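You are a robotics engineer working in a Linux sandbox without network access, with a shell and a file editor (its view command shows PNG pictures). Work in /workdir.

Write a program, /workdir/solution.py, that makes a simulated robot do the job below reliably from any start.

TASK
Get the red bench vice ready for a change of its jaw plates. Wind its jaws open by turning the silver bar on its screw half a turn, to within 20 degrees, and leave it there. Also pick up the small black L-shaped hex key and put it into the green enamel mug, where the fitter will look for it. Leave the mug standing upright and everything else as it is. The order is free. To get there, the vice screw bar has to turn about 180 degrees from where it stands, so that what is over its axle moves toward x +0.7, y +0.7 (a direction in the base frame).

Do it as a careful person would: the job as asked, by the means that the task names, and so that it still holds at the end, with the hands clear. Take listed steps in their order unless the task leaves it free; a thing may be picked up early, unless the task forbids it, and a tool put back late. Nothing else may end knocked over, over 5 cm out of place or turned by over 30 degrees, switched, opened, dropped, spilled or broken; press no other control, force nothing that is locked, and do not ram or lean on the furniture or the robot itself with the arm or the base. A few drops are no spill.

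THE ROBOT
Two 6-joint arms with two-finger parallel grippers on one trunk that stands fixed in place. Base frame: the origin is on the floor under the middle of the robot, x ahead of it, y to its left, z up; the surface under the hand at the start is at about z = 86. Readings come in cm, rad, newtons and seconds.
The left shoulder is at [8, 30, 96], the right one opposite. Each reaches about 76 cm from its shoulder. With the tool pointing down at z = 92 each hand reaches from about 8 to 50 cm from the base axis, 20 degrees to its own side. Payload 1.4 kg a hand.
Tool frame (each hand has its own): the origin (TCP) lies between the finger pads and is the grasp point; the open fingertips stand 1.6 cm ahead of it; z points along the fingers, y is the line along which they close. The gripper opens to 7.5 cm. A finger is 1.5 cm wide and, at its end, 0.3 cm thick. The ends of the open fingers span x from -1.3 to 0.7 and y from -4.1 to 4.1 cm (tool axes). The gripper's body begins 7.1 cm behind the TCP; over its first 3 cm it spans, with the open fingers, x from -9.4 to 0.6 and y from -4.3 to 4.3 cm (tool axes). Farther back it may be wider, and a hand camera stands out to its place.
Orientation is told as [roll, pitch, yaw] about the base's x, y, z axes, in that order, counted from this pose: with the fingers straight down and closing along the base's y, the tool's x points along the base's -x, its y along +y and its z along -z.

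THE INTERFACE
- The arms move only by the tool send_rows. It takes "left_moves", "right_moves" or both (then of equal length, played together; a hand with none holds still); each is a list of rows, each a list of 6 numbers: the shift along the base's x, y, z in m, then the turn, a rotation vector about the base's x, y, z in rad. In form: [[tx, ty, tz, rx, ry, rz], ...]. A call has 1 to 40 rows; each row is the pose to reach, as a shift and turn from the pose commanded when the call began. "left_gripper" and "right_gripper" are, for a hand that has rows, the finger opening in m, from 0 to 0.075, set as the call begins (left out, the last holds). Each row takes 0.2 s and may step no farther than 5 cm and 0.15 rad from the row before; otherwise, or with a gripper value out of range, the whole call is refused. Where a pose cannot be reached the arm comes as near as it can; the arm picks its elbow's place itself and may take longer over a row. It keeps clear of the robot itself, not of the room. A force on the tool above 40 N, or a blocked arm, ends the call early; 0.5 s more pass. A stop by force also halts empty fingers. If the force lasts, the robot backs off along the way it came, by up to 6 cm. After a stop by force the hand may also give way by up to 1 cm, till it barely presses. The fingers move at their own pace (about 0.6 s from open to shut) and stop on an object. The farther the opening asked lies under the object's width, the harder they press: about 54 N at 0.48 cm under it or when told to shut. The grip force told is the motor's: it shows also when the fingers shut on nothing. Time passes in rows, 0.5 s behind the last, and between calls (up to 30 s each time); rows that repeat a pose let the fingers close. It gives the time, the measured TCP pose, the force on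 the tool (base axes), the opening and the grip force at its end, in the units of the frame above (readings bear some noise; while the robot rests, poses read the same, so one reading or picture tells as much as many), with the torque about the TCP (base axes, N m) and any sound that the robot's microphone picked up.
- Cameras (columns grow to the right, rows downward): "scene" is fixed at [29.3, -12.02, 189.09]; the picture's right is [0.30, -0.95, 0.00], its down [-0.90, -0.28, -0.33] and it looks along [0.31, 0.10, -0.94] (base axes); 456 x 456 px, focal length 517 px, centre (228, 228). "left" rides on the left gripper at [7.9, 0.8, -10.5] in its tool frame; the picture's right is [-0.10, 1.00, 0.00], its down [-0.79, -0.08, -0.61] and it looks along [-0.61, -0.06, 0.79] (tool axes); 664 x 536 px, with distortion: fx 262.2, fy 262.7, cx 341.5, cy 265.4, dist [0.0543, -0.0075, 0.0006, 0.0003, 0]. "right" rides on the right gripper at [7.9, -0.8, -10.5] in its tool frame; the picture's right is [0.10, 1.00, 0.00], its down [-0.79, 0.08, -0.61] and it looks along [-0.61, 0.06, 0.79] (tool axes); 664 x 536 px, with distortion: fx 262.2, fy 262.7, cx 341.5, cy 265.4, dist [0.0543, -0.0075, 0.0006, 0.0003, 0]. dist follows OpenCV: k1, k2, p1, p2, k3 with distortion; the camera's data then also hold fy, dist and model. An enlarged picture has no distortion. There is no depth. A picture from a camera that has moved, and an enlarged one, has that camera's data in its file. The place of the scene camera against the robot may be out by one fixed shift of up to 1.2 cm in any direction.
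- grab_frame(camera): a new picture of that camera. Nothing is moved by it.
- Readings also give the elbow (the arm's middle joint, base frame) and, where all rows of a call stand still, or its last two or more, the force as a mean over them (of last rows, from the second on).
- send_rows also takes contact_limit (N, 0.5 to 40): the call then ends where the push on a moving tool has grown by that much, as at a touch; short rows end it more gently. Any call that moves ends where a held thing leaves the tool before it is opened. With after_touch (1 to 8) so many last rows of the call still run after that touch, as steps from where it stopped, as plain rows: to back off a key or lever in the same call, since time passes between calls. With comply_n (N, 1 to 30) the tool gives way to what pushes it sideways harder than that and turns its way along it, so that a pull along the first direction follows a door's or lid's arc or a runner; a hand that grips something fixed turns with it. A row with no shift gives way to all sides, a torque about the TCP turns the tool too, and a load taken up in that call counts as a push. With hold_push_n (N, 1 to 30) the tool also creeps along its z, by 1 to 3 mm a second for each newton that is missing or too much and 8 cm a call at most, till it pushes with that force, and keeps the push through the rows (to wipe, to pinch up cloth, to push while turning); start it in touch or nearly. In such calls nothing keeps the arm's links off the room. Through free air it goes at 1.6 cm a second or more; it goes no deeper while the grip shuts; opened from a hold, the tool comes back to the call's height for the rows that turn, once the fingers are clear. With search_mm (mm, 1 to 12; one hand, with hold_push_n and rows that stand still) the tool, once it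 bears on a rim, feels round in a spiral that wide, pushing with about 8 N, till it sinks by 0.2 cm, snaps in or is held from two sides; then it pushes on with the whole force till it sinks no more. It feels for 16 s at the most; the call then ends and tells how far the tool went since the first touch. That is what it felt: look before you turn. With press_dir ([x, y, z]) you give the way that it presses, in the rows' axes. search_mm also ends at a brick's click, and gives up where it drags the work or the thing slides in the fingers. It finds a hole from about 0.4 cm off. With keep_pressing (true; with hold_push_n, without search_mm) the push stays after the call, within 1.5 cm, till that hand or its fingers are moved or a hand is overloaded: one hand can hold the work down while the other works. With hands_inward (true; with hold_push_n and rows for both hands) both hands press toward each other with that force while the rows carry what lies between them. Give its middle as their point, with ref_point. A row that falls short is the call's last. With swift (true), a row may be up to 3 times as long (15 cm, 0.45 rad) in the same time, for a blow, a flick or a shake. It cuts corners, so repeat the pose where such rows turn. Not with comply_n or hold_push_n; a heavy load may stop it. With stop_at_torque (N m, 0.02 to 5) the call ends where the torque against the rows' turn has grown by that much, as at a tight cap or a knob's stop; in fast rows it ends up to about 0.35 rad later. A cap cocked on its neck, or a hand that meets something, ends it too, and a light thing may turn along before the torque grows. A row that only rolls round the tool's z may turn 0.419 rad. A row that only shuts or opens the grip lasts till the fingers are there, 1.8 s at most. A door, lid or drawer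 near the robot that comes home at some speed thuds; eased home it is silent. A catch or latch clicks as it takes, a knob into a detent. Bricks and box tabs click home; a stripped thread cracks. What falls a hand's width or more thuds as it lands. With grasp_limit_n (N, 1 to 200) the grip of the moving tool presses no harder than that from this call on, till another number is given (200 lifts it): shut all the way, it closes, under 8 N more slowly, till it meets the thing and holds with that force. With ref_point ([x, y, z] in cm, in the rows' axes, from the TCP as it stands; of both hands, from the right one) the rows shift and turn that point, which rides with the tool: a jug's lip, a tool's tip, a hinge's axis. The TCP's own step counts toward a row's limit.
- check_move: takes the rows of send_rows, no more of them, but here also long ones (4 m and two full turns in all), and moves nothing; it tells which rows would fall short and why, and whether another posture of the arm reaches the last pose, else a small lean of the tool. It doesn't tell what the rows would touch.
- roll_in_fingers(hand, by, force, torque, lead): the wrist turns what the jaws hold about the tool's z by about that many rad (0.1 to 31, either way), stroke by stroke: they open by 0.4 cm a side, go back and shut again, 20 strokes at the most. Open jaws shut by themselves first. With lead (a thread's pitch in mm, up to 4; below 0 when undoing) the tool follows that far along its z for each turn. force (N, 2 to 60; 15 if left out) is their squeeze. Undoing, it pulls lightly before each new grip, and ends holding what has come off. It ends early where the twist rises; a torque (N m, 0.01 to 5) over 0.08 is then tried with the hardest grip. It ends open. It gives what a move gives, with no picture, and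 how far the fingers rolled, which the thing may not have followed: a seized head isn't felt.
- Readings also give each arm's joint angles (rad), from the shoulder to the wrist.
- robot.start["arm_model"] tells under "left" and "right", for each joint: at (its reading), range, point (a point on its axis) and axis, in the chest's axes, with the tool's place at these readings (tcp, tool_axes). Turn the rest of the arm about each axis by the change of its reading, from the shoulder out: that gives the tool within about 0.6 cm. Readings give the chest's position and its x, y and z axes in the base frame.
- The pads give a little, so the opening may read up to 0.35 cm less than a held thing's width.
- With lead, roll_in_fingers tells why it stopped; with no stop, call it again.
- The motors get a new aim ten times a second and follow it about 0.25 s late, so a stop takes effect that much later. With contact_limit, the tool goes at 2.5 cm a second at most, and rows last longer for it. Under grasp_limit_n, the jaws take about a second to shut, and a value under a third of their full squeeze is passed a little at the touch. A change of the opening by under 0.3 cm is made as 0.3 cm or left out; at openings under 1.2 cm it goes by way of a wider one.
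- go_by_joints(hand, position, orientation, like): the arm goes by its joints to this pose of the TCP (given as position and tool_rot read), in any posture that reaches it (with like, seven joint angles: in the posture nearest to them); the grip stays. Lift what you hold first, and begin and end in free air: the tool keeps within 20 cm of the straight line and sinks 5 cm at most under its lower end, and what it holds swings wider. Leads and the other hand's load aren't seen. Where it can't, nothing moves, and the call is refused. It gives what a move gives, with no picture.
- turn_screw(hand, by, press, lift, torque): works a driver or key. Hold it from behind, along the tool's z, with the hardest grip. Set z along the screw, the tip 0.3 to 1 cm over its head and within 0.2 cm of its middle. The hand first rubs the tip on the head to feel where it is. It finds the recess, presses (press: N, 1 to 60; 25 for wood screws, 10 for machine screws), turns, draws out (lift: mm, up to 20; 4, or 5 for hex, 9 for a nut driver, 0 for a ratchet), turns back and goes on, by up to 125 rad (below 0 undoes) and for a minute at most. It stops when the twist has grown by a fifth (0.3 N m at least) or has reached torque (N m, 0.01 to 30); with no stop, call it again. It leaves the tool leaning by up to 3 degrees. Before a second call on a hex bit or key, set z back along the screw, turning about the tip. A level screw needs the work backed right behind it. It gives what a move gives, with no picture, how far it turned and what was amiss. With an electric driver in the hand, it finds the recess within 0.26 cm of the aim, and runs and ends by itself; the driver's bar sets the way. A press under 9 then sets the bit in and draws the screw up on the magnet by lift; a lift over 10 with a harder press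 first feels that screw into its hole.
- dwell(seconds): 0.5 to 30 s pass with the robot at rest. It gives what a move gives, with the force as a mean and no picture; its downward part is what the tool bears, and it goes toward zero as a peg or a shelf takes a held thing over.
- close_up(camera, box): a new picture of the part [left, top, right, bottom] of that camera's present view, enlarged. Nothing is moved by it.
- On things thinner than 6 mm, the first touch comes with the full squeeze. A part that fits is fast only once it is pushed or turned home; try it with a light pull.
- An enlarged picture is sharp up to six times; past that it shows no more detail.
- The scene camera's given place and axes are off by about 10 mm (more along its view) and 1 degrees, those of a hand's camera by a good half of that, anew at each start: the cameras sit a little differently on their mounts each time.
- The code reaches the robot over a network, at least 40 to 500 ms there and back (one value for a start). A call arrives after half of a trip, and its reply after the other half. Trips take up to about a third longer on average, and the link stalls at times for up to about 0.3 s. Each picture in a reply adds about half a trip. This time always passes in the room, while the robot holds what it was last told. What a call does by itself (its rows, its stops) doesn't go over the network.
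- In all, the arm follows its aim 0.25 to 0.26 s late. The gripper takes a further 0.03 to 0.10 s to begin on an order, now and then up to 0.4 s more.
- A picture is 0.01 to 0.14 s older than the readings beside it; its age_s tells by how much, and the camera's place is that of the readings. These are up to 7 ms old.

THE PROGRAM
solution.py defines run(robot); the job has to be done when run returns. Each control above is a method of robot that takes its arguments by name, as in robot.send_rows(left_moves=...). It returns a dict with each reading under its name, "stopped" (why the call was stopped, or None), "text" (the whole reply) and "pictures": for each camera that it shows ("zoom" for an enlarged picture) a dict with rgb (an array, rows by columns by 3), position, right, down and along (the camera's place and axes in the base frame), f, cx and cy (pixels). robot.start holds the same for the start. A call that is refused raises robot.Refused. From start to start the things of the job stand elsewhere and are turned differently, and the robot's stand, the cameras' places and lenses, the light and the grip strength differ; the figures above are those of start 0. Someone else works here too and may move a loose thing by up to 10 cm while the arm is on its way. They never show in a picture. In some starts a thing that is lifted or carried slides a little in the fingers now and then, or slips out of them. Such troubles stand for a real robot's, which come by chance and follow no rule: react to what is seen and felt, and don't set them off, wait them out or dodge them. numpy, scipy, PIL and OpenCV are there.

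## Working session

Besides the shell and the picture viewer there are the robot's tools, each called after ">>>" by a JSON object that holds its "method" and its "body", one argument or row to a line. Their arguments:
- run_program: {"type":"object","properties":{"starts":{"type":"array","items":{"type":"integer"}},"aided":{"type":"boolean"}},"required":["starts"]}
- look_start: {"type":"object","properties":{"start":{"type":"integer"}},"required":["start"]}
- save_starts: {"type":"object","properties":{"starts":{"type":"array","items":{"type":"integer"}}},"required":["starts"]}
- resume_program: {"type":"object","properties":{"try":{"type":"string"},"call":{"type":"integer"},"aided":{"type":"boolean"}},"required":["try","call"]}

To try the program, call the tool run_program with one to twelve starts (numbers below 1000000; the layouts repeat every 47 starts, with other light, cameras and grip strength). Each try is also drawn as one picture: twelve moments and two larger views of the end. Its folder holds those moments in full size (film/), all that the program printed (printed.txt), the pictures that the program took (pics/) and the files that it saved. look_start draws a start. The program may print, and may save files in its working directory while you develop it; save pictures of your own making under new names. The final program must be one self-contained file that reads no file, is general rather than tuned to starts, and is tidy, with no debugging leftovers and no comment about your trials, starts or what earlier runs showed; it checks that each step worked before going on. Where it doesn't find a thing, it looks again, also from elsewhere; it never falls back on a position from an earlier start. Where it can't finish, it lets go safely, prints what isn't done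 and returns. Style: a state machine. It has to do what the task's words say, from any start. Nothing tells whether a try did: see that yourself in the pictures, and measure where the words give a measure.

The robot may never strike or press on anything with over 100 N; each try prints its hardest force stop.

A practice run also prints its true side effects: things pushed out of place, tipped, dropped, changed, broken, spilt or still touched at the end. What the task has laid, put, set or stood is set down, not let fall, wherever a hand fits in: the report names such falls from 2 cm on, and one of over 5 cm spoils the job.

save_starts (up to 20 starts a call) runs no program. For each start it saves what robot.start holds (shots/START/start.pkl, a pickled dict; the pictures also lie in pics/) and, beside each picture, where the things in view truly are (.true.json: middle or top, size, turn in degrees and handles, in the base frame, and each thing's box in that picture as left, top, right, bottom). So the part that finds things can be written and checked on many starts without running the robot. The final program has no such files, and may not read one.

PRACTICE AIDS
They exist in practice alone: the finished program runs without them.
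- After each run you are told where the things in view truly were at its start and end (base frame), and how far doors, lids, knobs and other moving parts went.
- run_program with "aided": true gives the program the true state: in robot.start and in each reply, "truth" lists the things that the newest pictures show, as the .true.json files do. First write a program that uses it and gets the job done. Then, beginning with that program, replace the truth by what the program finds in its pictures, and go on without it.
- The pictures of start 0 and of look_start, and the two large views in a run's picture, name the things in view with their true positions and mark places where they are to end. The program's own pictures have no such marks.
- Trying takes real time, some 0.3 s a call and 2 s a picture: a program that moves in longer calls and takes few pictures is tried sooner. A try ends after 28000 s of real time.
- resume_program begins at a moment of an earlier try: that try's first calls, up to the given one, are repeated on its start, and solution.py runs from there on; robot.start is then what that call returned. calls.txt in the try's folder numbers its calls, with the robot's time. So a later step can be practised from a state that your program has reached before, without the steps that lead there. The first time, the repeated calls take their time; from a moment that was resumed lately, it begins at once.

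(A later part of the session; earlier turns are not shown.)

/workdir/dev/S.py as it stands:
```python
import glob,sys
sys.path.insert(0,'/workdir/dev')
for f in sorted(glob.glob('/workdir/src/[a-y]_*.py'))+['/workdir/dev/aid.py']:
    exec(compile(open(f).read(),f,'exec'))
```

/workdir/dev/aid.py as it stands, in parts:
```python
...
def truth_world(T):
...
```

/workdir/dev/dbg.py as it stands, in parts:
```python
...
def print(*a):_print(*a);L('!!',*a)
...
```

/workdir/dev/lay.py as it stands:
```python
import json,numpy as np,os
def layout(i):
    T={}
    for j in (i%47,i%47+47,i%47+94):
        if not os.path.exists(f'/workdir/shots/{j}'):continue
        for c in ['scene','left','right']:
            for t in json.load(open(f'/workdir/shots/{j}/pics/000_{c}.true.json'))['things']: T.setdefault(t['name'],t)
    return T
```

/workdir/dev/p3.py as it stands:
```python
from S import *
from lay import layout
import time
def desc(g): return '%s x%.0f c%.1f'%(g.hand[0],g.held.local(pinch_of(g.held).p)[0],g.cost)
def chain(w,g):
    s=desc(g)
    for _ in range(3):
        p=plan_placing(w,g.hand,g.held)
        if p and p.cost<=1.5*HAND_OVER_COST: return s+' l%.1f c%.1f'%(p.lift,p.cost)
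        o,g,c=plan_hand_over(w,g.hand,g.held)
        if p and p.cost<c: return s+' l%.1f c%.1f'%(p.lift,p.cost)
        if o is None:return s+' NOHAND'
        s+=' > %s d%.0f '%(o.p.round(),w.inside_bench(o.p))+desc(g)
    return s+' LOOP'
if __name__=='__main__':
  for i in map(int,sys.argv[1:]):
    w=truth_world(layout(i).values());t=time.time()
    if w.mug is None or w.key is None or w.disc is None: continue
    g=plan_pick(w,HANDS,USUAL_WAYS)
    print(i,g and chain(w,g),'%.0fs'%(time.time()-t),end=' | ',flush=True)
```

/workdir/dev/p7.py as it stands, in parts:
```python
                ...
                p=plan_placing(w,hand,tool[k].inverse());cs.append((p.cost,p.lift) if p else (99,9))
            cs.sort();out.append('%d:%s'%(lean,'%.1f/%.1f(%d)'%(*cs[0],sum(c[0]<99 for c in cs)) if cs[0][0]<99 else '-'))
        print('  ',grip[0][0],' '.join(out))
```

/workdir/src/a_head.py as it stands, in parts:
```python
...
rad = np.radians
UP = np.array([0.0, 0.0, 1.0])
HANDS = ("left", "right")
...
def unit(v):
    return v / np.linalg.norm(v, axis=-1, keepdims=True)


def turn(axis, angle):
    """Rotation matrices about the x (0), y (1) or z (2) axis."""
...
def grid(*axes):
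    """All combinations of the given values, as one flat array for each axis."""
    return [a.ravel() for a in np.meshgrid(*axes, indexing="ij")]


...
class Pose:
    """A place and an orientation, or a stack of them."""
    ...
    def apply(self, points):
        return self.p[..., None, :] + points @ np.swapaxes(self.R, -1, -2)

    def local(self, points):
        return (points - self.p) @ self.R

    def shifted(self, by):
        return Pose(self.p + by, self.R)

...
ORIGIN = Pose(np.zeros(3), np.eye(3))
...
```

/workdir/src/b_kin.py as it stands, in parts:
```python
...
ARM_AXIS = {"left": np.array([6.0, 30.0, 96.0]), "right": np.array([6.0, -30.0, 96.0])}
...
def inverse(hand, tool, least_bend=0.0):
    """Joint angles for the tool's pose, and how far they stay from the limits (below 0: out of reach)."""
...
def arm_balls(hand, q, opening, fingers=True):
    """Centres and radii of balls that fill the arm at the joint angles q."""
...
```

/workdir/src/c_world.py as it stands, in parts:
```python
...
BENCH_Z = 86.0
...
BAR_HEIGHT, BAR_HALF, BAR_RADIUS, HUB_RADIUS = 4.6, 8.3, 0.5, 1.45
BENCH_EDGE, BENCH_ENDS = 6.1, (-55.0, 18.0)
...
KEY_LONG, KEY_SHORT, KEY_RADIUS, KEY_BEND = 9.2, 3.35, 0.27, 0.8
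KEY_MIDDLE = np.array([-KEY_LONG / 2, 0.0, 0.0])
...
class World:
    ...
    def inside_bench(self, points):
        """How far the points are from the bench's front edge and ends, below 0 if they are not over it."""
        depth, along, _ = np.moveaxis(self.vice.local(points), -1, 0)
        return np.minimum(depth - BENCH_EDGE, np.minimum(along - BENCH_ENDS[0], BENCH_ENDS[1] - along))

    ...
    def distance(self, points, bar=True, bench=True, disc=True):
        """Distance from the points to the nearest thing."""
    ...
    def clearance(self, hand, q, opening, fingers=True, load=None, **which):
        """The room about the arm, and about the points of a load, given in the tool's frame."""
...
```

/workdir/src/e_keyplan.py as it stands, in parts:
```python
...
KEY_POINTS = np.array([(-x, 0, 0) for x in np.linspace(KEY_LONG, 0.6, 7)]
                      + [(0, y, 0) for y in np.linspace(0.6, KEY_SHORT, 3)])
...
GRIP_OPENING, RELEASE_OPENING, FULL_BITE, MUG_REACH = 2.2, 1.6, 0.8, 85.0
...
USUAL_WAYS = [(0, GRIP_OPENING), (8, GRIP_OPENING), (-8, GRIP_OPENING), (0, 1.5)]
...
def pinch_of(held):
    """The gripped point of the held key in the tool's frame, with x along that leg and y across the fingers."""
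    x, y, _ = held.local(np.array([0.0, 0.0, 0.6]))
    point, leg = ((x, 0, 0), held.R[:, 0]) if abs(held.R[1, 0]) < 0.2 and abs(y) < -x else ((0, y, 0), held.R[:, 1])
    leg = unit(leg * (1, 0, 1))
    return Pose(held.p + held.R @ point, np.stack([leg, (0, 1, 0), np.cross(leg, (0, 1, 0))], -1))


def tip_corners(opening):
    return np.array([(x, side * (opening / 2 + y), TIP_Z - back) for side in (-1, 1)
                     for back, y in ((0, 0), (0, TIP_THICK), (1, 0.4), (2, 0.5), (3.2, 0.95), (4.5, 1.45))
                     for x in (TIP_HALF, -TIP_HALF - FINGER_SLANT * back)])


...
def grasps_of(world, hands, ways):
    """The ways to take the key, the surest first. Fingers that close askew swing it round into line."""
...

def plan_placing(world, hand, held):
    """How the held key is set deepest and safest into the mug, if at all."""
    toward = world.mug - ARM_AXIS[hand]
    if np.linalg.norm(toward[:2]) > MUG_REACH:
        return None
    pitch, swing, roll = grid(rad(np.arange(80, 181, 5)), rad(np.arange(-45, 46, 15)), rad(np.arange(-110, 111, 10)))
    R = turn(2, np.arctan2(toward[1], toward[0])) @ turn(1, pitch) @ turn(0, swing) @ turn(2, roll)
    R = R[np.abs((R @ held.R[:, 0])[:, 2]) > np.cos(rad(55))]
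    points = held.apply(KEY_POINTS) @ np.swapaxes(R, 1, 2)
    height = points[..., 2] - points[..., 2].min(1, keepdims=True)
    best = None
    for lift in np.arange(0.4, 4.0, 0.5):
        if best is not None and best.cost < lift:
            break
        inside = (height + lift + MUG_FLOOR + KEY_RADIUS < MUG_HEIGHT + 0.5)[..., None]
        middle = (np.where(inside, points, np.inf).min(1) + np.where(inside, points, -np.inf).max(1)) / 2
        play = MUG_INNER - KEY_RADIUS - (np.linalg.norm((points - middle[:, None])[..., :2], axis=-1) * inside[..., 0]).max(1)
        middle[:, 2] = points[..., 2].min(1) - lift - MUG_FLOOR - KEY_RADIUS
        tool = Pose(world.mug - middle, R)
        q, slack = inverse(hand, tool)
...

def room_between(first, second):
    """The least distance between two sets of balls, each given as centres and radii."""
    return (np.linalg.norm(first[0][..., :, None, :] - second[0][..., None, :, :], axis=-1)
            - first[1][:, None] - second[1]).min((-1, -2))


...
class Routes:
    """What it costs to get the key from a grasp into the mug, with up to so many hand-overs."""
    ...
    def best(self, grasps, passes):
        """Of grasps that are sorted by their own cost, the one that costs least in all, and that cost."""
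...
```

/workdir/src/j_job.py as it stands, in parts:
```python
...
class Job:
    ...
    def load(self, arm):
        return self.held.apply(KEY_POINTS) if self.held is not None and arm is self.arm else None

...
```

View /tmp/t.png

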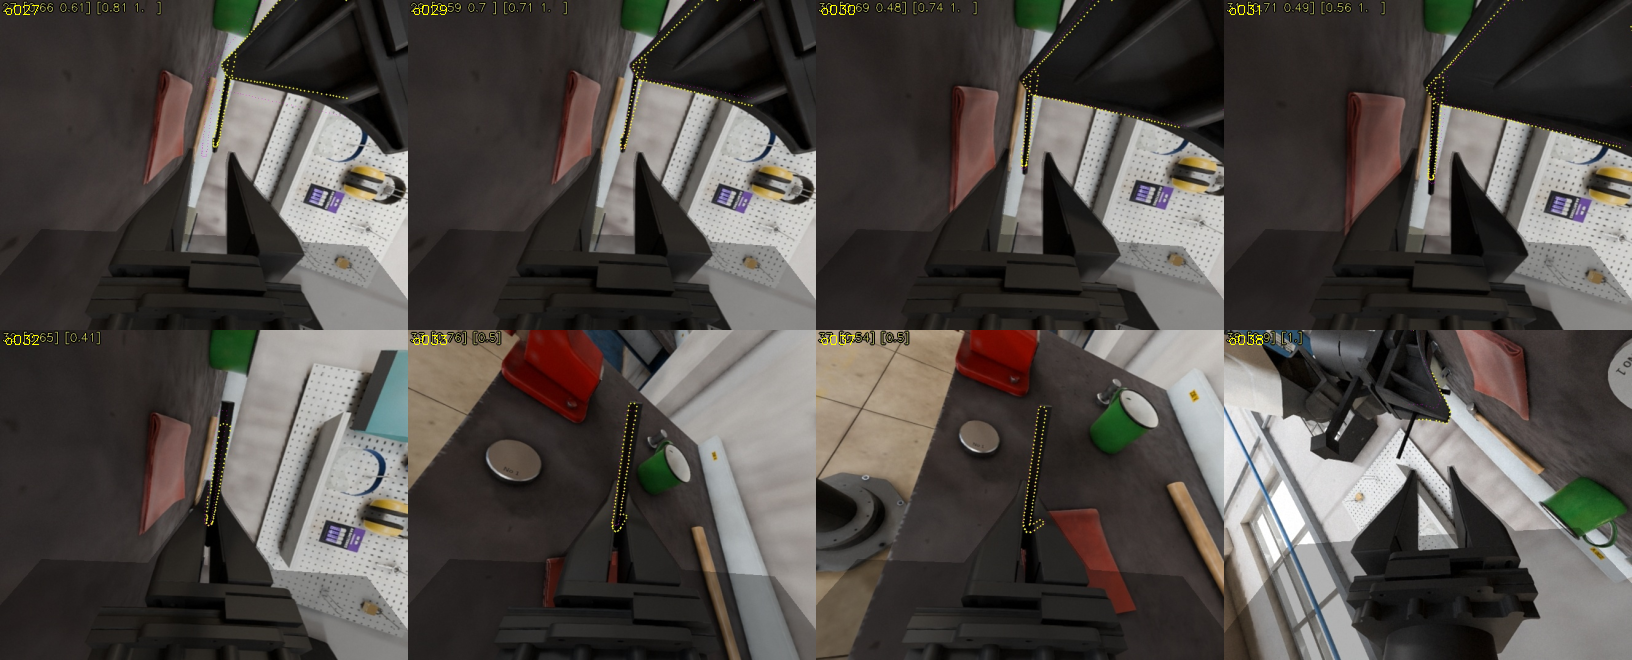

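```bash
cd /workdir/dev && cat > p10.py <<'E'
from S import *
import S
from lay import layout
w=truth_world(layout(27).values())
gs=grasps_of(w,['left'],USUAL_WAYS[:1]);seen=set()
src=open('../src/e_keyplan.py').read();a=src.index('def plan_placing');b=src.index('def room_between')
exec(src[a:b].replace('0.4, 4.0, 0.5','0.4, 7.0, 0.5'))
for g in gs:
    k=(round(g.held.local(pinch_of(g.held).p)[0]),round(np.degrees(np.arctan2(g.held.R[0,0],g.held.R[2,0]))))
    if k in seen or k[0]>-8:continue
    seen.add(k);o=[]
    for d in range(74,83):
        w.mug=ARM_AXIS['left']*(1,1,0)+(0,0,86)+d*unit(np.array([74,-21.5,0]))
        p=plan_placing(w,'left',g.held);o.append('%.1f/%.1f'%(p.lift,p.cost) if p else '-')
    print(k,'%.1f'%g.cost,' '.join(o))
E
python3 p10.py; grep -v "inmug" ../runs/036_start120/log.txt | cut -c1-150 | sed -n '4,32p' | sed 's/  */ /g'; cat z14.py
```

```text
(-8, -60) 0.4 4.4/6.3 5.4/6.4 - - - - - - -
(-9, -53) 0.4 2.4/2.8 2.9/2.9 2.9/3.4 6.4/6.4 5.4/6.9 - - - -
(-9, -45) 0.5 2.4/2.7 2.9/2.9 2.9/3.1 3.4/3.9 6.4/6.6 - - - -
(-9, -52) 0.8 2.4/2.4 2.4/2.4 3.4/3.7 5.4/6.4 - - - - -
(-9, -38) 0.8 2.4/2.6 2.4/2.9 2.9/2.9 3.9/4.1 6.4/6.4 - - - -
(-8, -68) 0.8 6.4/6.4 - - - - - - - -
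(-9, -37) 1.2 2.4/2.4 2.4/2.5 2.9/3.0 3.4/3.7 6.4/6.4 - - - -
(-9, -30) 1.2 2.4/2.8 2.4/2.8 2.9/3.1 3.4/3.9 6.4/6.6 - - - -
(-8, -75) 1.3 6.4/6.8 - - - - - - - -
(-9, -23) 1.7 2.9/2.9 2.9/2.9 2.9/2.9 2.9/3.4 5.4/6.4 6.4/6.9 - - -
(-8, -83) 3.5 6.9/8.1 6.9/8.8 6.9/9.4 - - - - - -
SURVEY t28 call 14
 findkey 4 5 0.86 [72.49 2.09 87.67] yaw 39
APPROACH_KEY t28 call 20
 fit 5 sight q [0.71 0.83] sh [1. 1.] s 0.75 d [-0.48 1.16 0.74] [ 2.5 -2.8 1.2] prior 2.0
 fit 6 adjust_disc q [0.84] sh [1.] s 0.84 d [ 0.06 -0.05 0. ] [ 0.2 -0.5 -0. ] prior 0.4
 grasp right at [-8.7 0. -0. ] leg in tool [-0.61 -0. 0.79] y.z 0.34 open 2.2 bite 0.80 cost 1.6
 arm r shift [ 0. 0. -0.71] twist [-2.5 2.8 -1.2] scene [-0.42 1.2 0. ] w 2.22 cpu 27
APPROACH_KEY t52 call 23
 fit 7 sight q [0.63 0.85] sh [1. 1.] s 0.71 d [-0.18 0.29 0.36] [ 0.1 -1.2 0.3] prior 0.6
 fit 8 adjust_disc q [0.85] sh [1.] s 0.85 d [-0.03 0.01 0. ] [ 0.1 -0.6 -0. ] prior 0.4
 grasp right at [-8.7 0. -0. ] leg in tool [-0.61 -0. 0.79] y.z 0.34 open 2.2 bite 0.80 cost 1.5
 arm r shift [ 0. 0. -1.08] twist [-2.6 4.1 -1.4] scene [-0.59 1.5 0. ] w 2.22 cpu 29
GRASP_KEY t101 call 27
 fit 9 sight q [-0.05 0.93] sh [1. 1.] s 0.32 d [-0.32 0.21 -0.08] [-0.1 -1. 1.6] prior 0.4
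!! GRASP_KEY: the key is not where it was seen before
 arm r shift [ 0. 0. -1.08] twist [-2.6 4.1 -1.4] scene [-0.59 1.5 0. ] w 2.22 cpu 0
RECOVER t103 call 29
 arm r shift [ 0. 0. -1.08] twist [-2.6 4.1 -1.4] scene [-0.59 1.5 0. ] w 2.22 cpu 0
SURVEY t105 call 30
 findkey 11 5 0.23 [71.98 1.32 86.27] yaw -49
 findkey 12 15 0.74 [79.54 9.4 86.27] yaw 57
 findkey 13 2 0.80 [79.29 9.67 86.27] yaw 59
APPROACH_KEY t109 call 38
!! APPROACH_KEY: the key is out of reach
 grasp right at [-8.7 0. -0. ] leg in tool [-0.61 -0. 0.79] y.z 0.34 open 2.2 bite 0.80 cost 1.5
 arm r shift [ 0. 0. -1.08] twist [-2.6 4.1 -1.4] scene [-0.59 1.5 0. ] w 2.22 cpu 0
RECOVER t109 call 38
 arm r shift [ 0. 0. -1.08] twist [-2.6 4.1 -1.4] scene [-0.59 1.5 0. ] w 2.22 cpu 0
SURVEY t109 call 38
from S import *
import time
w=load('/workdir/runs/025_start105/world034.pkl')
for _ in range(4):
    if grasps_of(w,HANDS,USUAL_WAYS):print('grasp');break
    t=time.time();d=plan_drag(w,HANDS)
    if d is None:print('none');break
    k0=w.key;w=replace(w,key=d.path[-1]@d.path[0].inverse()@w.key)
    print(d.hand,d.path.p[0],d.path.p[-1]-d.path.p[0],np.degrees(wrap(w.key.yaw-k0.yaw)),d.cost,time.time()-t)
```

```bash
cd /workdir/dev && cat > p11.py <<'E'
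from S import *
from lay import layout
import time
def layings(world,hand,held):
    depth,along,yaw,roll=grid(np.arange(BENCH_EDGE+4,45,3),np.arange(-52,16,3),rad(np.arange(0,360,15)),[0,np.pi])
    key=Pose(world.vice.apply(np.c_[depth,along,0*depth+KEY_RADIUS-BAR_HEIGHT]),turn(2,yaw)@turn(0,roll))@ORIGIN.shifted(-KEY_MIDDLE)
    tool=key@held.inverse()
    lift=np.maximum(BENCH_Z+0.3-tool.apply(tip_corners(RELEASE_OPENING))[...,2].min(1),0.3)
    tool=tool.shifted(np.outer(lift,UP))
    q,slack=inverse(hand,tool);ok=slack>0.06
    key,tool,q,lift=key[ok],tool[ok],q[ok],lift[ok];points=key.apply(KEY_POINTS)
    ok=(world.inside_bench(points).min(1)>2.5)&(world.distance(points+2*UP).min(1)>2)&(world.clearance(hand,q,GRIP_OPENING,fingers=False)>1.5)
    return key[ok],tool[ok],lift[ok]
for i in map(int,sys.argv[1:]):
  w=truth_world(layout(i).values());r=Routes(w)
  for h in HANDS:
    gs=grasps_of(w,[h],USUAL_WAYS)
    if not gs:continue
    g=gs[0];t=time.time()
    key,tool,lift=layings(w,h,g.held);res=[]
    for j in np.random.default_rng(0).permutation(len(lift))[:150]:
        b,c=r.best(grasps_of(replace(w,key=key[j]),HANDS,USUAL_WAYS[:1]),0)
        if b:res.append((round(c,1),b.hand[0],round(b.cost,1),b.held.local(pinch_of(b.held).p).round().tolist()[:2],round(np.degrees(np.arccos(-b.tool.R[2,2]))),key.p[j].round().tolist()[:2],round(lift[j],1)))
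    print(i,h,len(lift),len(res),str(sorted(res)[:2]).replace('np.float64',''),'%.0fs'%(time.time()-t),flush=True)
E
(timeout 550 python3 p11.py 5 6 18 > /tmp/a.txt & timeout 550 python3 p11.py 26 27 41 > /tmp/b.txt; wait; cat /tmp/a.txt /tmp/b.txt)
```

```text
5 right 11 0 [] 0s
6 left 3 0 [] 1s
6 right 187 0 [] 2s
18 left 25 18 [((3.2), 'r', (1.3), [-8.0, -0.0], 15, [57.0, -29.0], (1.2)), ((3.2), 'r', (1.3), [-8.0, -0.0], 15, [58.0, -19.0], (1.2))] 7s
18 right 419 50 [((3.2), 'r', (1.3), [-8.0, -0.0], 15, [57.0, -29.0], (1.2)), ((3.2), 'r', (1.3), [-8.0, -0.0], 15, [58.0, -19.0], (1.2))] 6s
26 right 15 0 [] 1s
27 left 48 0 [] 6s
27 right 353 0 [] 5s
41 left 3 0 [] 0s
41 right 128 41 [((4.7), 'r', (2.9), [-8.0, -0.0], 30, [67.0, -39.0], (1.2)), ((4.7), 'r', (2.9), [-0.0, 2.0], 30, [61.0, -39.0], (1.2))] 3s
```

```bash
cd /workdir/dev && cat p8.py moved.py; cat > z16.py <<'E'
from S import *
import pickle
mv=pickle.load(open('../runs/036_start121/mv.pkl','rb'))
r=[m for m in mv if m[0]==86][0][2]
B={}
for h in HANDS:
    R=Rotation.from_euler("xyz", r[h+"_tool_rot"]).as_matrix() @ np.diag([-1.0, 1.0, -1.0])
    q,_=inverse(h,Pose(np.array(r[h+'_position']),R));B[h]=arm_balls(h,q,r[h+'_grip_width']);print(h,q,r[h+'_force'])
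D=np.linalg.norm(B['left'][0][:,None]-B['right'][0][None],axis=-1)-B['left'][1][:,None]-B['right'][1]
for k in np.argsort(D.ravel())[:4]:
    i,j=np.unravel_index(k,D.shape);print(i,j,D[i,j],B['left'][0][i],B['right'][0][j])
E
python3 z16.py
```

```text
from S import *
from moved import moved_worlds
from p3 import chain
import time
k=int(sys.argv[1])
for i,w in moved_worlds(3,range(k,47,2)):
    s='';t=time.time()
    for _ in range(4):
        if grasps_of(w,HANDS,USUAL_WAYS):break
        d=plan_drag(w,HANDS)
        if d is None:s+=' NODRAG skew%d'%len(grasps_of(w,HANDS,LAST_WAYS));break
        k0=w.key;w=replace(w,key=d.path[-1]@d.path[0].inverse()@w.key)
        s+=' drag %s %.0fcm %.0fdeg c%.1f'%(d.hand[0],np.linalg.norm(d.path.p[-1]-d.path.p[0]),np.degrees(wrap(w.key.yaw-k0.yaw)),d.cost)
    if s:print(i,w.vice.local(w.key.apply(KEY_MIDDLE[None])[0])[:2].round(),s,len(grasps_of(w,HANDS,USUAL_WAYS)),'%.0fs'%(time.time()-t),flush=True)
from S import *
from lay import layout
def moved_worlds(n,layouts=range(47),seed=0):
    for i in layouts:
        T=layout(i);w0=truth_world(T.values());rng=np.random.default_rng(i+100*seed)
        if w0.mug is None or w0.key is None or w0.disc is None: continue
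        if 'hardened punch' in T: w0.clutter=[(on_bench(T['hardened punch']['centre']),np.array([1.8,1.8,6.]))]
        if 'shop rag' in T: w0.clutter.append((on_bench(T['shop rag']['centre'],0,w0.vice.yaw),np.array([7.,7,1.8])))
        k=0;w0.key=Pose(w0.key.p,turn(2,w0.key.yaw)@turn(0,0 if w0.key.R[2,2]>0 else np.pi))
        while k<n:
            a=rng.uniform(0,7);mid=w0.key.p+w0.key.R@KEY_MIDDLE
            to=np.r_[mid[:2]+rng.uniform(5,10)*np.array([np.cos(a),np.sin(a)]),BENCH_Z+KEY_RADIUS]
            key=Pose(to,turn(2,rad(rng.uniform(-20,20))))@w0.key.shifted(-mid);P=key.apply(KEY_POINTS)
            if w0.vice.local(P)[:,0].min()<BENCH_EDGE+.5 or w0.distance(P+.5*UP,bench=False,disc=False).min()<.6 or np.linalg.norm((P-w0.disc)[:,:2],axis=1).min()<3.3:continue
            k+=1;yield i,replace(w0,key=key)
left [-0.44  0.2   1.9  -0.49  0.53  0.43] [2.5, -1.0, 1.0]
right [ 0.09  0.99  0.94  0.47 -1.12  1.7 ] [2.6, 0.1, -0.3]
18 16 12.928789225548583 [ 51.31  -1.29 109.42] [ 52.71 -16.08 110.23]
17 16 13.211955971371198 [ 51.6   -1.05 108.55] [ 52.71 -16.08 110.23]
20 16 13.372592097009647 [ 50.66  -0.84 109.98] [ 52.71 -16.08 110.23]
17 19 13.726208809575922 [ 51.6   -1.05 108.55] [60.64 -7.42 99.84]
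```

```bash
cd /workdir && wc -l src/* && cat src/a_head.py src/b_kin.py src/c_world.py
```

```text
   93 src/a_head.py
  247 src/b_kin.py
  144 src/c_world.py
   73 src/d_barplan.py
  321 src/e_keyplan.py
  305 src/f_vision.py
   59 src/g_shapes.py
  170 src/h_scene.py
  105 src/i_cameras.py
  481 src/j_job.py
 1998 total
"""Winds the bench vice open by half a turn and puts the hex key into the enamel mug.

Lengths are in cm and angles in rad, in the robot's base frame unless a name says otherwise.
"""
from dataclasses import dataclass, field, replace
from enum import Enum, auto
from itertools import product, takewhile

import cv2
import numpy as np
from scipy import ndimage
from scipy.optimize import linprog
from scipy.spatial.transform import Rotation

rad = np.radians
UP = np.array([0.0, 0.0, 1.0])
HANDS = ("left", "right")


class Trouble(Exception):
    """A step did not work out."""


def unit(v):
    return v / np.linalg.norm(v, axis=-1, keepdims=True)


def turn(axis, angle):
    """Rotation matrices about the x (0), y (1) or z (2) axis."""
    angle = np.asarray(angle, float)
    i, j = (axis + 1) % 3, (axis + 2) % 3
    R = np.zeros(angle.shape + (3, 3))
    R[..., axis, axis] = 1
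    R[..., i, i] = R[..., j, j] = np.cos(angle)
    R[..., j, i] = np.sin(angle)
    R[..., i, j] = -np.sin(angle)
    return R


def spin(vector):
    return Rotation.from_rotvec(vector).as_matrix()


def spin_of(R):
    return Rotation.from_matrix(R).as_rotvec()


def wrap(angle, period=2 * np.pi):
    return (angle + period / 2) % period - period / 2


def grid(*axes):
    """All combinations of the given values, as one flat array for each axis."""
    return [a.ravel() for a in np.meshgrid(*axes, indexing="ij")]


@dataclass
class Pose:
    """A place and an orientation, or a stack of them."""
    p: np.ndarray
    R: np.ndarray

    def __matmul__(self, other):
        return Pose(self.p + (self.R @ other.p[..., None])[..., 0], self.R @ other.R)

    def __getitem__(self, index):
        return Pose(self.p[index], self.R[index])

    def inverse(self):
        R = np.swapaxes(self.R, -1, -2)
        return Pose(-(R @ self.p[..., None])[..., 0], R)

    def apply(self, points):
        return self.p[..., None, :] + points @ np.swapaxes(self.R, -1, -2)

    def local(self, points):
        return (points - self.p) @ self.R

    def shifted(self, by):
        return Pose(self.p + by, self.R)

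    @property
    def yaw(self):
        return np.arctan2(self.R[1, 0], self.R[0, 0])


ORIGIN = Pose(np.zeros(3), np.eye(3))


def angle_between(first, second):
    return np.linalg.norm(spin_of(first.R @ second.R.T))


# ------------------------------------------------------------------ the arms

ARM_AXIS = {"left": np.array([6.0, 30.0, 96.0]), "right": np.array([6.0, -30.0, 96.0])}
SHOULDER, UPPER_ARM, FOREARM, WRIST = 2.0, 26.4, (-6.0, 24.5), 7.4
WRIST_TO_TCP = np.array([4.4, 0.0, 16.62])
JOINT_LOW = np.array([-2.58, -1.536, 0.035, -1.536, -1.536, -2.059])
JOINT_HIGH = np.array([2.58, 2.059, 3.054, 1.536, 1.536, 2.059])
STRAIGHT_ELBOW = -np.arctan2(*FOREARM)
LEAST_BEND = 0.27           # an elbow that is straighter than this may snap through and lock
PARKED = np.array([0.0, -0.2, 1.92, 1.36, 0.0, 0.0])
LOOKING_AHEAD = np.array([0.0, -0.2, 1.55, 0.0, 0.0, 0.0])
FRICTION_LAG = rad([0.25, 0.7, 0.42, 0.28, 0.33, 0.24])
FRICTION_MOMENT = 3.4       # N m about the shoulder; more than this means that the hand bears on something
TIP_Z, TIP_HALF, TIP_THICK, FINGER_SLANT = 1.6, 0.6, 0.3, 0.87
CAMERA_PLACE = np.array([7.9, 0.0, -10.5])


def other_hand(hand):
    return HANDS[1 - HANDS.index(hand)]


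def forward(hand, q):
    """The tool's pose and the shoulder, elbow and two wrist joints for the angles q."""
    R0 = turn(2, q[..., 0])
    R1 = R0 @ turn(1, q[..., 1])
    R2 = R1 @ turn(1, q[..., 2])
    R3 = R2 @ turn(1, q[..., 3])
    R = R3 @ turn(0, q[..., 4]) @ turn(2, q[..., 5])
    shoulder = ARM_AXIS[hand] + SHOULDER * R0[..., 0]
    elbow = shoulder + UPPER_ARM * R1[..., 2]
    pitch = elbow + FOREARM[0] * R2[..., 0] + FOREARM[1] * R2[..., 2]
    wrist = pitch + WRIST * R3[..., 2]
    return Pose(wrist + R @ WRIST_TO_TCP, R), (shoulder, elbow, pitch, wrist)


def inverse(hand, tool, least_bend=0.0):
    """Joint angles for the tool's pose, and how far they stay from the limits (below 0: out of reach)."""
    wrist = tool.p - tool.R @ WRIST_TO_TCP - ARM_AXIS[hand]
    base = np.arctan2(wrist[..., 1], wrist[..., 0])
    M = turn(2, -base) @ tool.R
    pitch = np.arctan2(M[..., 0, 2], M[..., 2, 2]) % (2 * np.pi)
    out = np.hypot(wrist[..., 0], wrist[..., 1]) - SHOULDER - WRIST * np.sin(pitch)
    up = wrist[..., 2] - WRIST * np.cos(pitch)
    fore, span = np.hypot(*FOREARM), np.hypot(out, up)
    bend = np.arccos(np.clip((span ** 2 - UPPER_ARM ** 2 - fore ** 2) / (2 * UPPER_ARM * fore), -1, np.cos(least_bend)))
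    shoulder = np.arctan2(out, up) - np.arctan2(fore * np.sin(bend), UPPER_ARM + fore * np.cos(bend))
    elbow = bend + STRAIGHT_ELBOW
    q = np.stack([base, shoulder, elbow, pitch - shoulder - elbow, -np.arcsin(np.clip(M[..., 1, 2], -1, 1)),
                  np.arctan2(M[..., 1, 0], M[..., 1, 1])], -1)
    slack = np.minimum(q - JOINT_LOW, JOINT_HIGH - q).min(-1)
    return q, np.minimum(slack, (UPPER_ARM + fore - 0.15 - span) / 8)


def postures_within(hand, low, high, seed=0):
    """Some thousands of postures, clear of the joints' limits, that have the tool within a box; and the tool's poses."""
    q = np.random.default_rng(seed).uniform(JOINT_LOW + 0.15, JOINT_HIGH - 0.15, (400000, 6))
    tool = forward(hand, q)[0]
    within = ((tool.p > low) & (tool.p < high)).all(1) & (inverse(hand, tool)[1] > 0.14)
    return q[within], tool[within]


def finger_balls(opening):
    """Balls (x, y, z, radius) in the tool frame that fill the ends of the fingers."""
    profile = [(0.45, 1.45, 0.15), (-0.5, 1.45, 0.15), (0.45, 0.7, 0.2), (-1.1, 0.7, 0.2),
               (0.35, -0.3, 0.3), (-1.9, -0.3, 0.3), (0.25, -1.4, 0.4), (-2.7, -1.4, 0.4),
               (0.1, -2.8, 0.6), (-3.8, -2.8, 0.6)]
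    return np.array([(x, side * (opening / 2 + r), z, r) for side in (-1, 1) for x, z, r in profile])


def hand_balls(hand, opening):
    """Balls that fill the rest of the hand, with its camera."""
    balls = [(x, side * (opening / 2 + 1.1), -5.9, 1.2) for side in (-1, 1) for x in (-0.4, -4.4, -8.8)]
    balls += [(x, side * 2.9, -8.6, 1.7) for side in (-1, 1) for x in (-0.9, -4.4, -7.9)]
    balls += [(-4.4, 0, -12, 3.4), (-4.4, 0, -16.6, 4.2), (2.5, 0, -13, 0.9), (5.5, 0, -13, 0.9)]
    return np.array(balls + [(9.2, 0.9 if hand == "left" else -0.9, -12.3, 1.8)])


def arm_balls(hand, q, opening, fingers=True):
    """Centres and radii of balls that fill the arm at the joint angles q."""
    tool, (_, elbow, pitch, wrist) = forward(hand, q)
    balls = hand_balls(hand, opening)
    if fingers:
        balls = np.vstack([balls, finger_balls(opening)])
    links = np.stack([(pitch + wrist) / 2, pitch, 0.7 * pitch + 0.3 * elbow, 0.4 * pitch + 0.6 * elbow], -2)
    return np.concatenate([tool.apply(balls[:, :3]), links], -2), np.r_[balls[:, 3], 4.5, 4.5, 4.0, 4.0]


def split(start, goal, shift, angle):
    """Poses along the straight way to the goal, in steps of at most the given shift and angle."""
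    rotation = spin_of(goal.R @ start.R.T)
    steps = int(max(np.linalg.norm(goal.p - start.p) / shift, np.linalg.norm(rotation) / angle)) + 1
    return [Pose(start.p + (goal.p - start.p) * t, spin(rotation * t) @ start.R)
            for t in np.arange(1, steps + 1) / steps]


def nearest_joints(hand, tool):
    """Joint angles that bring the fingertips to their place, with the tool turned as the wrist allows."""
    tip = tool.p + TIP_Z * tool.R[:, 2]
    for _ in range(4):
        q = np.clip(inverse(hand, tool, LEAST_BEND)[0], JOINT_LOW + 0.02, JOINT_HIGH - 0.02)
        R = forward(hand, q)[0].R
        tool = Pose(tip - TIP_Z * R[:, 2], R)
    return q


class Arm:
    """One arm: what it was told, what it reads, where its tool truly is, and its moves.

    Each joint trails its command by its friction, so fine moves add that lag to the command.
    """

    def __init__(self, robot, hand):
        self.robot, self.hand = robot, hand
        self.note(robot.start)
        self.told = self.read
        self.side = np.zeros(6)                         # the way in which each joint last moved
        self.shift, self.twist = np.zeros(3), np.eye(3)  # from the tool as it is read to the true one
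        self.sighted = (None, self.read)                # what the camera last found, and from where
        self.pressing = False                           # whether the command lies beyond something touched
        self.way_out = None                             # where the tool has to go before it can travel

    def note(self, reply):
        R = Rotation.from_euler("xyz", reply[self.hand + "_tool_rot"]).as_matrix() @ np.diag([-1.0, 1.0, -1.0])
        self.read = Pose(np.array(reply[self.hand + "_position"], float), R)
        self.opening = reply[self.hand + "_grip_width"]
        self.bend = reply[self.hand + "_joint angles"][3] - STRAIGHT_ELBOW
        self.force = np.array(reply[self.hand + "_force"], float)
        moment = np.cross(self.read.p - ARM_AXIS[self.hand], self.force) / 100 + reply[self.hand + "_torque"]
        self.bearing = np.linalg.norm(moment) > FRICTION_MOMENT

    @property
    def q(self):
        return inverse(self.hand, self.read)[0]

    @property
    def pose(self):
        return Pose(self.read.p + self.shift, self.twist @ self.read.R)

    def correct(self, pose):
        """Takes note that the tool truly has this pose."""
        self.shift, self.twist = pose.p - self.read.p, pose.R @ self.read.R.T

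    def joints_for(self, goal):
        return nearest_joints(self.hand, Pose(goal.p - self.shift, self.twist.T @ goal.R))

    def off(self, goal):
        """How far the fingertips are from where they are in the goal."""
        return np.linalg.norm(goal.p - self.pose.p + TIP_Z * (goal.R - self.pose.R)[:, 2])

    def send(self, poses, opening=None, stretching=False):
        """Commands the poses one after the other; unless it is stretching, the arm has to get near the last."""
        steps, last, grip = [], self.told, {}
        for pose in poses:
            steps += split(last, pose, 4.5, 0.14)
            last = pose
        if opening is not None:
            grip[self.hand + "_gripper"] = opening / 100
        while steps:
            rows = [[*((s.p - self.told.p) / 100).tolist(), *spin_of(s.R @ self.told.R.T).tolist()] for s in steps[:40]]
            rows = list(takewhile(lambda row: max(map(abs, row)) < 1.45, rows))
            reply = self.robot.send_rows(**{self.hand + "_moves": rows}, **grip)
            self.note(reply)
            if reply["stopped"]:
                self.pressing, self.told = False, self.read
                raise Trouble("the %s arm was stopped: %s" % (self.hand, reply["stopped"]))
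            self.told, steps = steps[len(rows) - 1], steps[len(rows):]
            if "out of reach" in reply["text"]:
                self.told = self.read
                if not stretching and np.linalg.norm(last.p - self.read.p) > 2.5:
                    raise Trouble("the %s arm fell short" % self.hand)
            if self.bend < -0.15:
                self.pressing = False
                raise Trouble("the %s elbow has locked" % self.hand)

    def ease_elbow(self):
        """Bends a straight or locked elbow the right way: the arm stretches out, then draws in while it sinks."""
        _, (shoulder, _, wrist, _) = forward(self.hand, self.q)
        for far, high in ((1, 1), (0, 3), (0, 3), (-1, -3)):
            self.send(split(self.read, self.read.shifted(far * unit(wrist - shoulder) + high * UP), 1.1, 0.1), stretching=True)

    def anchor(self):
        """In free air, counts the next move from the readings, so that no error is carried along."""
        if self.bend < 0.03 and not self.pressing:
            self.ease_elbow()
        if not (self.pressing or self.bearing):
            self.told = forward(self.hand, self.q + FRICTION_LAG * self.side)[0]

    def follow(self, goals, pressing=False):
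        """Moves through nearby poses, with each joint's friction allowed for."""
        self.anchor()
        q = inverse(self.hand, self.told)[0] - FRICTION_LAG * self.side
        poses = []
        for goal in goals:
            ahead = self.joints_for(goal)
            self.side = np.clip(self.side + (ahead - q) / rad(0.06), -1, 1)
            poses.append(forward(self.hand, ahead + FRICTION_LAG * self.side)[0])
            q = ahead
        self.send(poses + poses[-1:])
        self.pressing = pressing

    def slide(self, goal, step=1.5, pressing=False):
        """Moves the tool straight to the goal."""
        self.follow(split(self.pose, goal, step, 0.08), pressing)

    def reach(self, goal, within=0.15, step=1.5):
        """Moves the tool straight to the goal, and corrects what is left."""
        self.slide(goal, step)
        for _ in range(3):
            if within < self.off(goal) < 2.5 and not self.bearing:
                self.slide(goal)
        if self.off(goal) > within + 1.0:
            raise Trouble("the %s hand did not get to its place" % self.hand)

    def sweep(self, qs, opening=None):
        """Follows a dense path of joint angles."""
        path = forward(self.hand, qs)[0]
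        length = np.maximum(np.linalg.norm(np.diff(path.p, axis=0), axis=1) / 3.0,
                            np.linalg.norm(spin_of(path.R[1:] @ np.swapaxes(path.R[:-1], 1, 2)), axis=1) / 0.11)
        along = np.r_[0, np.cumsum(length + 1e-6)]
        marks = np.linspace(0, along[-1], int(along[-1]) + 2)[1:]
        rows = forward(self.hand, np.stack([np.interp(marks, along, column) for column in qs.T], -1))[0]
        self.anchor()
        self.send([rows[i] for i in range(len(marks))], opening)
        self.side, self.pressing = np.clip((qs[-1] - self.q) / FRICTION_LAG, -1, 1), False
        if np.linalg.norm(self.told.p - self.read.p) > 4:
            raise Trouble("the %s arm was held up on its way" % self.hand)

    def touch_down(self, goal):
        """Lowers the tool in small steps until the fingertips bear on what they are to rest on at the goal."""
        heights = []
        for depth in np.arange(-0.4, 2.5, 0.3):
            self.follow([goal.shifted(-depth * UP)], pressing=True)
            heights.append(self.read.p[2])
            if depth > 0.3 and heights[-3] - heights[-1] < 0.25:
                self.follow([goal.shifted(-(depth + 0.8) * UP)], pressing=True)
                return self.correct(self.pose.shifted(UP * (goal.p[2] - self.pose.p[2])))
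        raise Trouble("the fingers found nothing under them")

    def back_out(self):
        if self.way_out is not None:
            self.slide(self.way_out)
        self.way_out = None

    def grip(self, opening):
        self.send([self.told] * 4, opening)


# ------------------------------------------------------------------ the things

BENCH_Z = 86.0
# The vice's frame: origin in the middle of the bar, x along the screw into the bench, z up.
BAR_HEIGHT, BAR_HALF, BAR_RADIUS, HUB_RADIUS = 4.6, 8.3, 0.5, 1.45
BENCH_EDGE, BENCH_ENDS = 6.1, (-55.0, 18.0)
VICE_BOXES = [((5.0, -7.2, 3.5), (10.3, 7.2, 7.4)), ((3.4, -4.0, -4.6), (11.4, 4.0, 7.4)),
              ((2.4, -4.0, -4.6), (11.4, 4.0, 5.0)), ((1.6, -4.0, -4.6), (19.3, 4.0, 2.7)),
              ((6.6, -8.6, -4.6), (19.3, 8.6, -2.6))]
MUG_OUTER, MUG_INNER, MUG_HEIGHT, MUG_FLOOR, MUG_HANDLE = 4.35, 4.0, 8.0, 0.4, 7.5
DISC_RADIUS, DISC_HEIGHT = 2.8, 1.4
# The key's frame: origin in its corner, the long leg along -x, the short leg along +y.
KEY_LONG, KEY_SHORT, KEY_RADIUS, KEY_BEND = 9.2, 3.35, 0.27, 0.8
KEY_MIDDLE = np.array([-KEY_LONG / 2, 0.0, 0.0])
ROBOT_PLATE = ((-12.0, -38.0, 0.0), (13.0, 38.0, 92.5))


def box_distance(points, low, high):
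    low, high = np.array(low), np.array(high)
    d = np.abs(points - (low + high) / 2) - (high - low) / 2
    return np.linalg.norm(np.maximum(d, 0), axis=-1) + np.minimum(d.max(-1), 0)


def post_distance(points, centre, radius, top, inner=None):
    """Distance to an upright cylinder, or to a tube if its inner radius is given."""
    r = np.linalg.norm(points[..., :2] - centre[:2], axis=-1)
    side = r - radius if inner is None else np.maximum(r - radius, inner - r)
    above = points[..., 2] - top
    return np.hypot(np.maximum(side, 0), np.maximum(above, 0)) + np.minimum(np.maximum(side, above), 0)


@dataclass
class World:
    """Where the things are believed to be."""
    vice: Pose = None
    mug: np.ndarray = None                        # the middle of its foot
    handle: float = None                          # the direction of the mug's handle
    disc: np.ndarray = None                       # the middle of the top of the disc under the key
    key: Pose = None
    clutter: list = field(default_factory=list)   # the poses and half sizes of boxes round other things
    other_arm: tuple = None

    def shift(self, by):
        self.vice, self.key = (pose and pose.shifted(by) for pose in (self.vice, self.key))
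        self.mug, self.disc = (None if point is None else point + by for point in (self.mug, self.disc))
        self.clutter = [(pose.shifted(by), half) for pose, half in self.clutter]

    def inside_bench(self, points):
        """How far the points are from the bench's front edge and ends, below 0 if they are not over it."""
        depth, along, _ = np.moveaxis(self.vice.local(points), -1, 0)
        return np.minimum(depth - BENCH_EDGE, np.minimum(along - BENCH_ENDS[0], BENCH_ENDS[1] - along))

    def bench_distance(self, points):
        return box_distance(self.vice.local(points), (BENCH_EDGE, -200, -90), (90, 200, -BAR_HEIGHT))

    def disc_distance(self, points):
        if self.disc is None:
            return np.full(points.shape[:-1], np.inf)
        return post_distance(points, self.disc, DISC_RADIUS, self.disc[2])

    def distance(self, points, bar=True, bench=True, disc=True):
        """Distance from the points to the nearest thing."""
        d = [box_distance(points, *ROBOT_PLATE)]
        if self.vice is None:
            d.append(points[..., 2] - BENCH_Z - BAR_HEIGHT - 7.4)
        else:
            local = self.vice.local(points)
            d += [box_distance(local, *box) for box in VICE_BOXES]
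            if bar:
                d.append(np.hypot(np.maximum(np.abs(local[..., 0]) - 1.0, 0),
                                  np.maximum(np.hypot(local[..., 1], local[..., 2]) - BAR_HALF, 0)))
            if bench:
                d.append(self.bench_distance(points))
        if disc:
            d.append(self.disc_distance(points))
        if self.mug is not None:
            top = self.mug[2] + MUG_HEIGHT
            d.append(post_distance(points, self.mug, MUG_OUTER, top, MUG_INNER))
            if self.handle is None:
                d.append(post_distance(points, self.mug, MUG_HANDLE, top - 0.8, MUG_OUTER))
            else:
                d.append(post_distance(points, self.mug + turn(2, self.handle)[:, 0] * 6.0, 1.6, top - 0.8))
        d += [box_distance(pose.local(points), -half, half) for pose, half in self.clutter]
        if self.other_arm is not None:
            d += [np.linalg.norm(points - c, axis=-1) - r - 2 for c, r in zip(*self.other_arm)]
        return np.min(d, axis=0)

    def clearance(self, hand, q, opening, fingers=True, load=None, **which):
        """The room about the arm, and about the points of a load, given in the tool's frame."""
        centres, radii = arm_balls(hand, q, opening, fingers)
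        room = (self.distance(centres, **which) - radii).min(-1)
        if load is not None:
            room = np.minimum(room, self.distance(forward(hand, q)[0].apply(load), **which).min(-1) - KEY_RADIUS)
        return room


def plan_transfer(world, hand, start, goal, opening, load=None, margin=3.5):
    """A path of joint angles between two postures, arched up at the shoulder as far as needed."""
    t = np.linspace(0, 1, 41)[:, None]
    best, best_score = None, -np.inf
    for late in (0.0, 0.2):
        blend = np.clip((t - late) / (1 - 2 * late), 0, 1)
        arch = np.minimum(np.minimum(t, 1 - t) / (late or 0.3), 1)
        for lift in (0.0, 0.08, 0.16, 0.25, 0.35, 0.5, 0.7):
            qs = start + (goal - start) * blend
            qs[:, 1:2] = np.maximum(qs[:, 1:2] - lift * arch, JOINT_LOW[1] + 0.3)
            room = world.clearance(hand, qs, opening, load=load)
            wanted = np.minimum(margin, np.minimum(room[0] + 15 * t[:, 0], room[-1] + 15 * (1 - t[:, 0])))
            score = min((room - wanted).min(), 0) - lift - late
            if score > best_score:
                best, best_score, tightest = qs, score, room.min() - min(room[0], room[-1], 1.0)
    if tightest < -0.3:
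        raise Trouble("no free way for the %s arm" % hand)
    return best


def plan_view(world, screen, camera, hand, goal, points, opening, margin, load=None):
    """The tool's pose nearest to the goal in which its camera sees the points from above, past what screens them.

    The camera is a view in the tool's frame.
    """
    out = unit((goal.p - ARM_AXIS[hand]) * (1, 1, 0))
    across = np.cross(UP, out)
    back, up, aside, angle, kind = grid([-4, 0, 2, 4, 7, 10, 14, 19], [0, 2, 4, 7, 10, 14, 19], [-8, -4, 0, 4, 8],
                                        rad(np.arange(-45, 46, 15)), [0, 1])
    shift = np.outer(-back, out) + np.outer(up, UP) + np.outer(aside, across)
    tool = Pose(goal.p + shift, spin(np.where(kind[:, None], across, goal.R[:, 1]) * angle[:, None]) @ goal.R)
    q, slack = inverse(hand, tool)
    eye = (tool @ camera.pose).p
    hidden = 1 - camera.shows(camera.project(tool.inverse().apply(points))).mean(-1)
    rise = np.arcsin(unit(eye - points.mean(0))[:, 2])
    cost = np.linalg.norm(shift, axis=1) + 14 * np.abs(angle) + 60 * hidden + 50 * np.maximum(rad(28) - rise, 0)
    ok = np.flatnonzero(slack > 0.05)
    ok = ok[np.argsort(cost[ok])[:1200]]
    room = world.clearance(hand, q[ok], opening, load=load)
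    cost = cost[ok] + 12 * np.maximum(margin - room, 0)
    if screen is not None:
        rays = points + (eye[ok, None] - points) * np.array([0.1, 0.2, 0.35, 0.5, 0.7])[:, None, None, None]
        cost += 60 * (screen.distance(rays, bar=False, bench=False, disc=False).min(0) < 0).mean(-1)
    if len(ok) == 0 or room[cost.argmin()] < margin / 2:
        raise Trouble("the %s hand has no place to look from" % hand)
    return tool[ok[cost.argmin()]]
```

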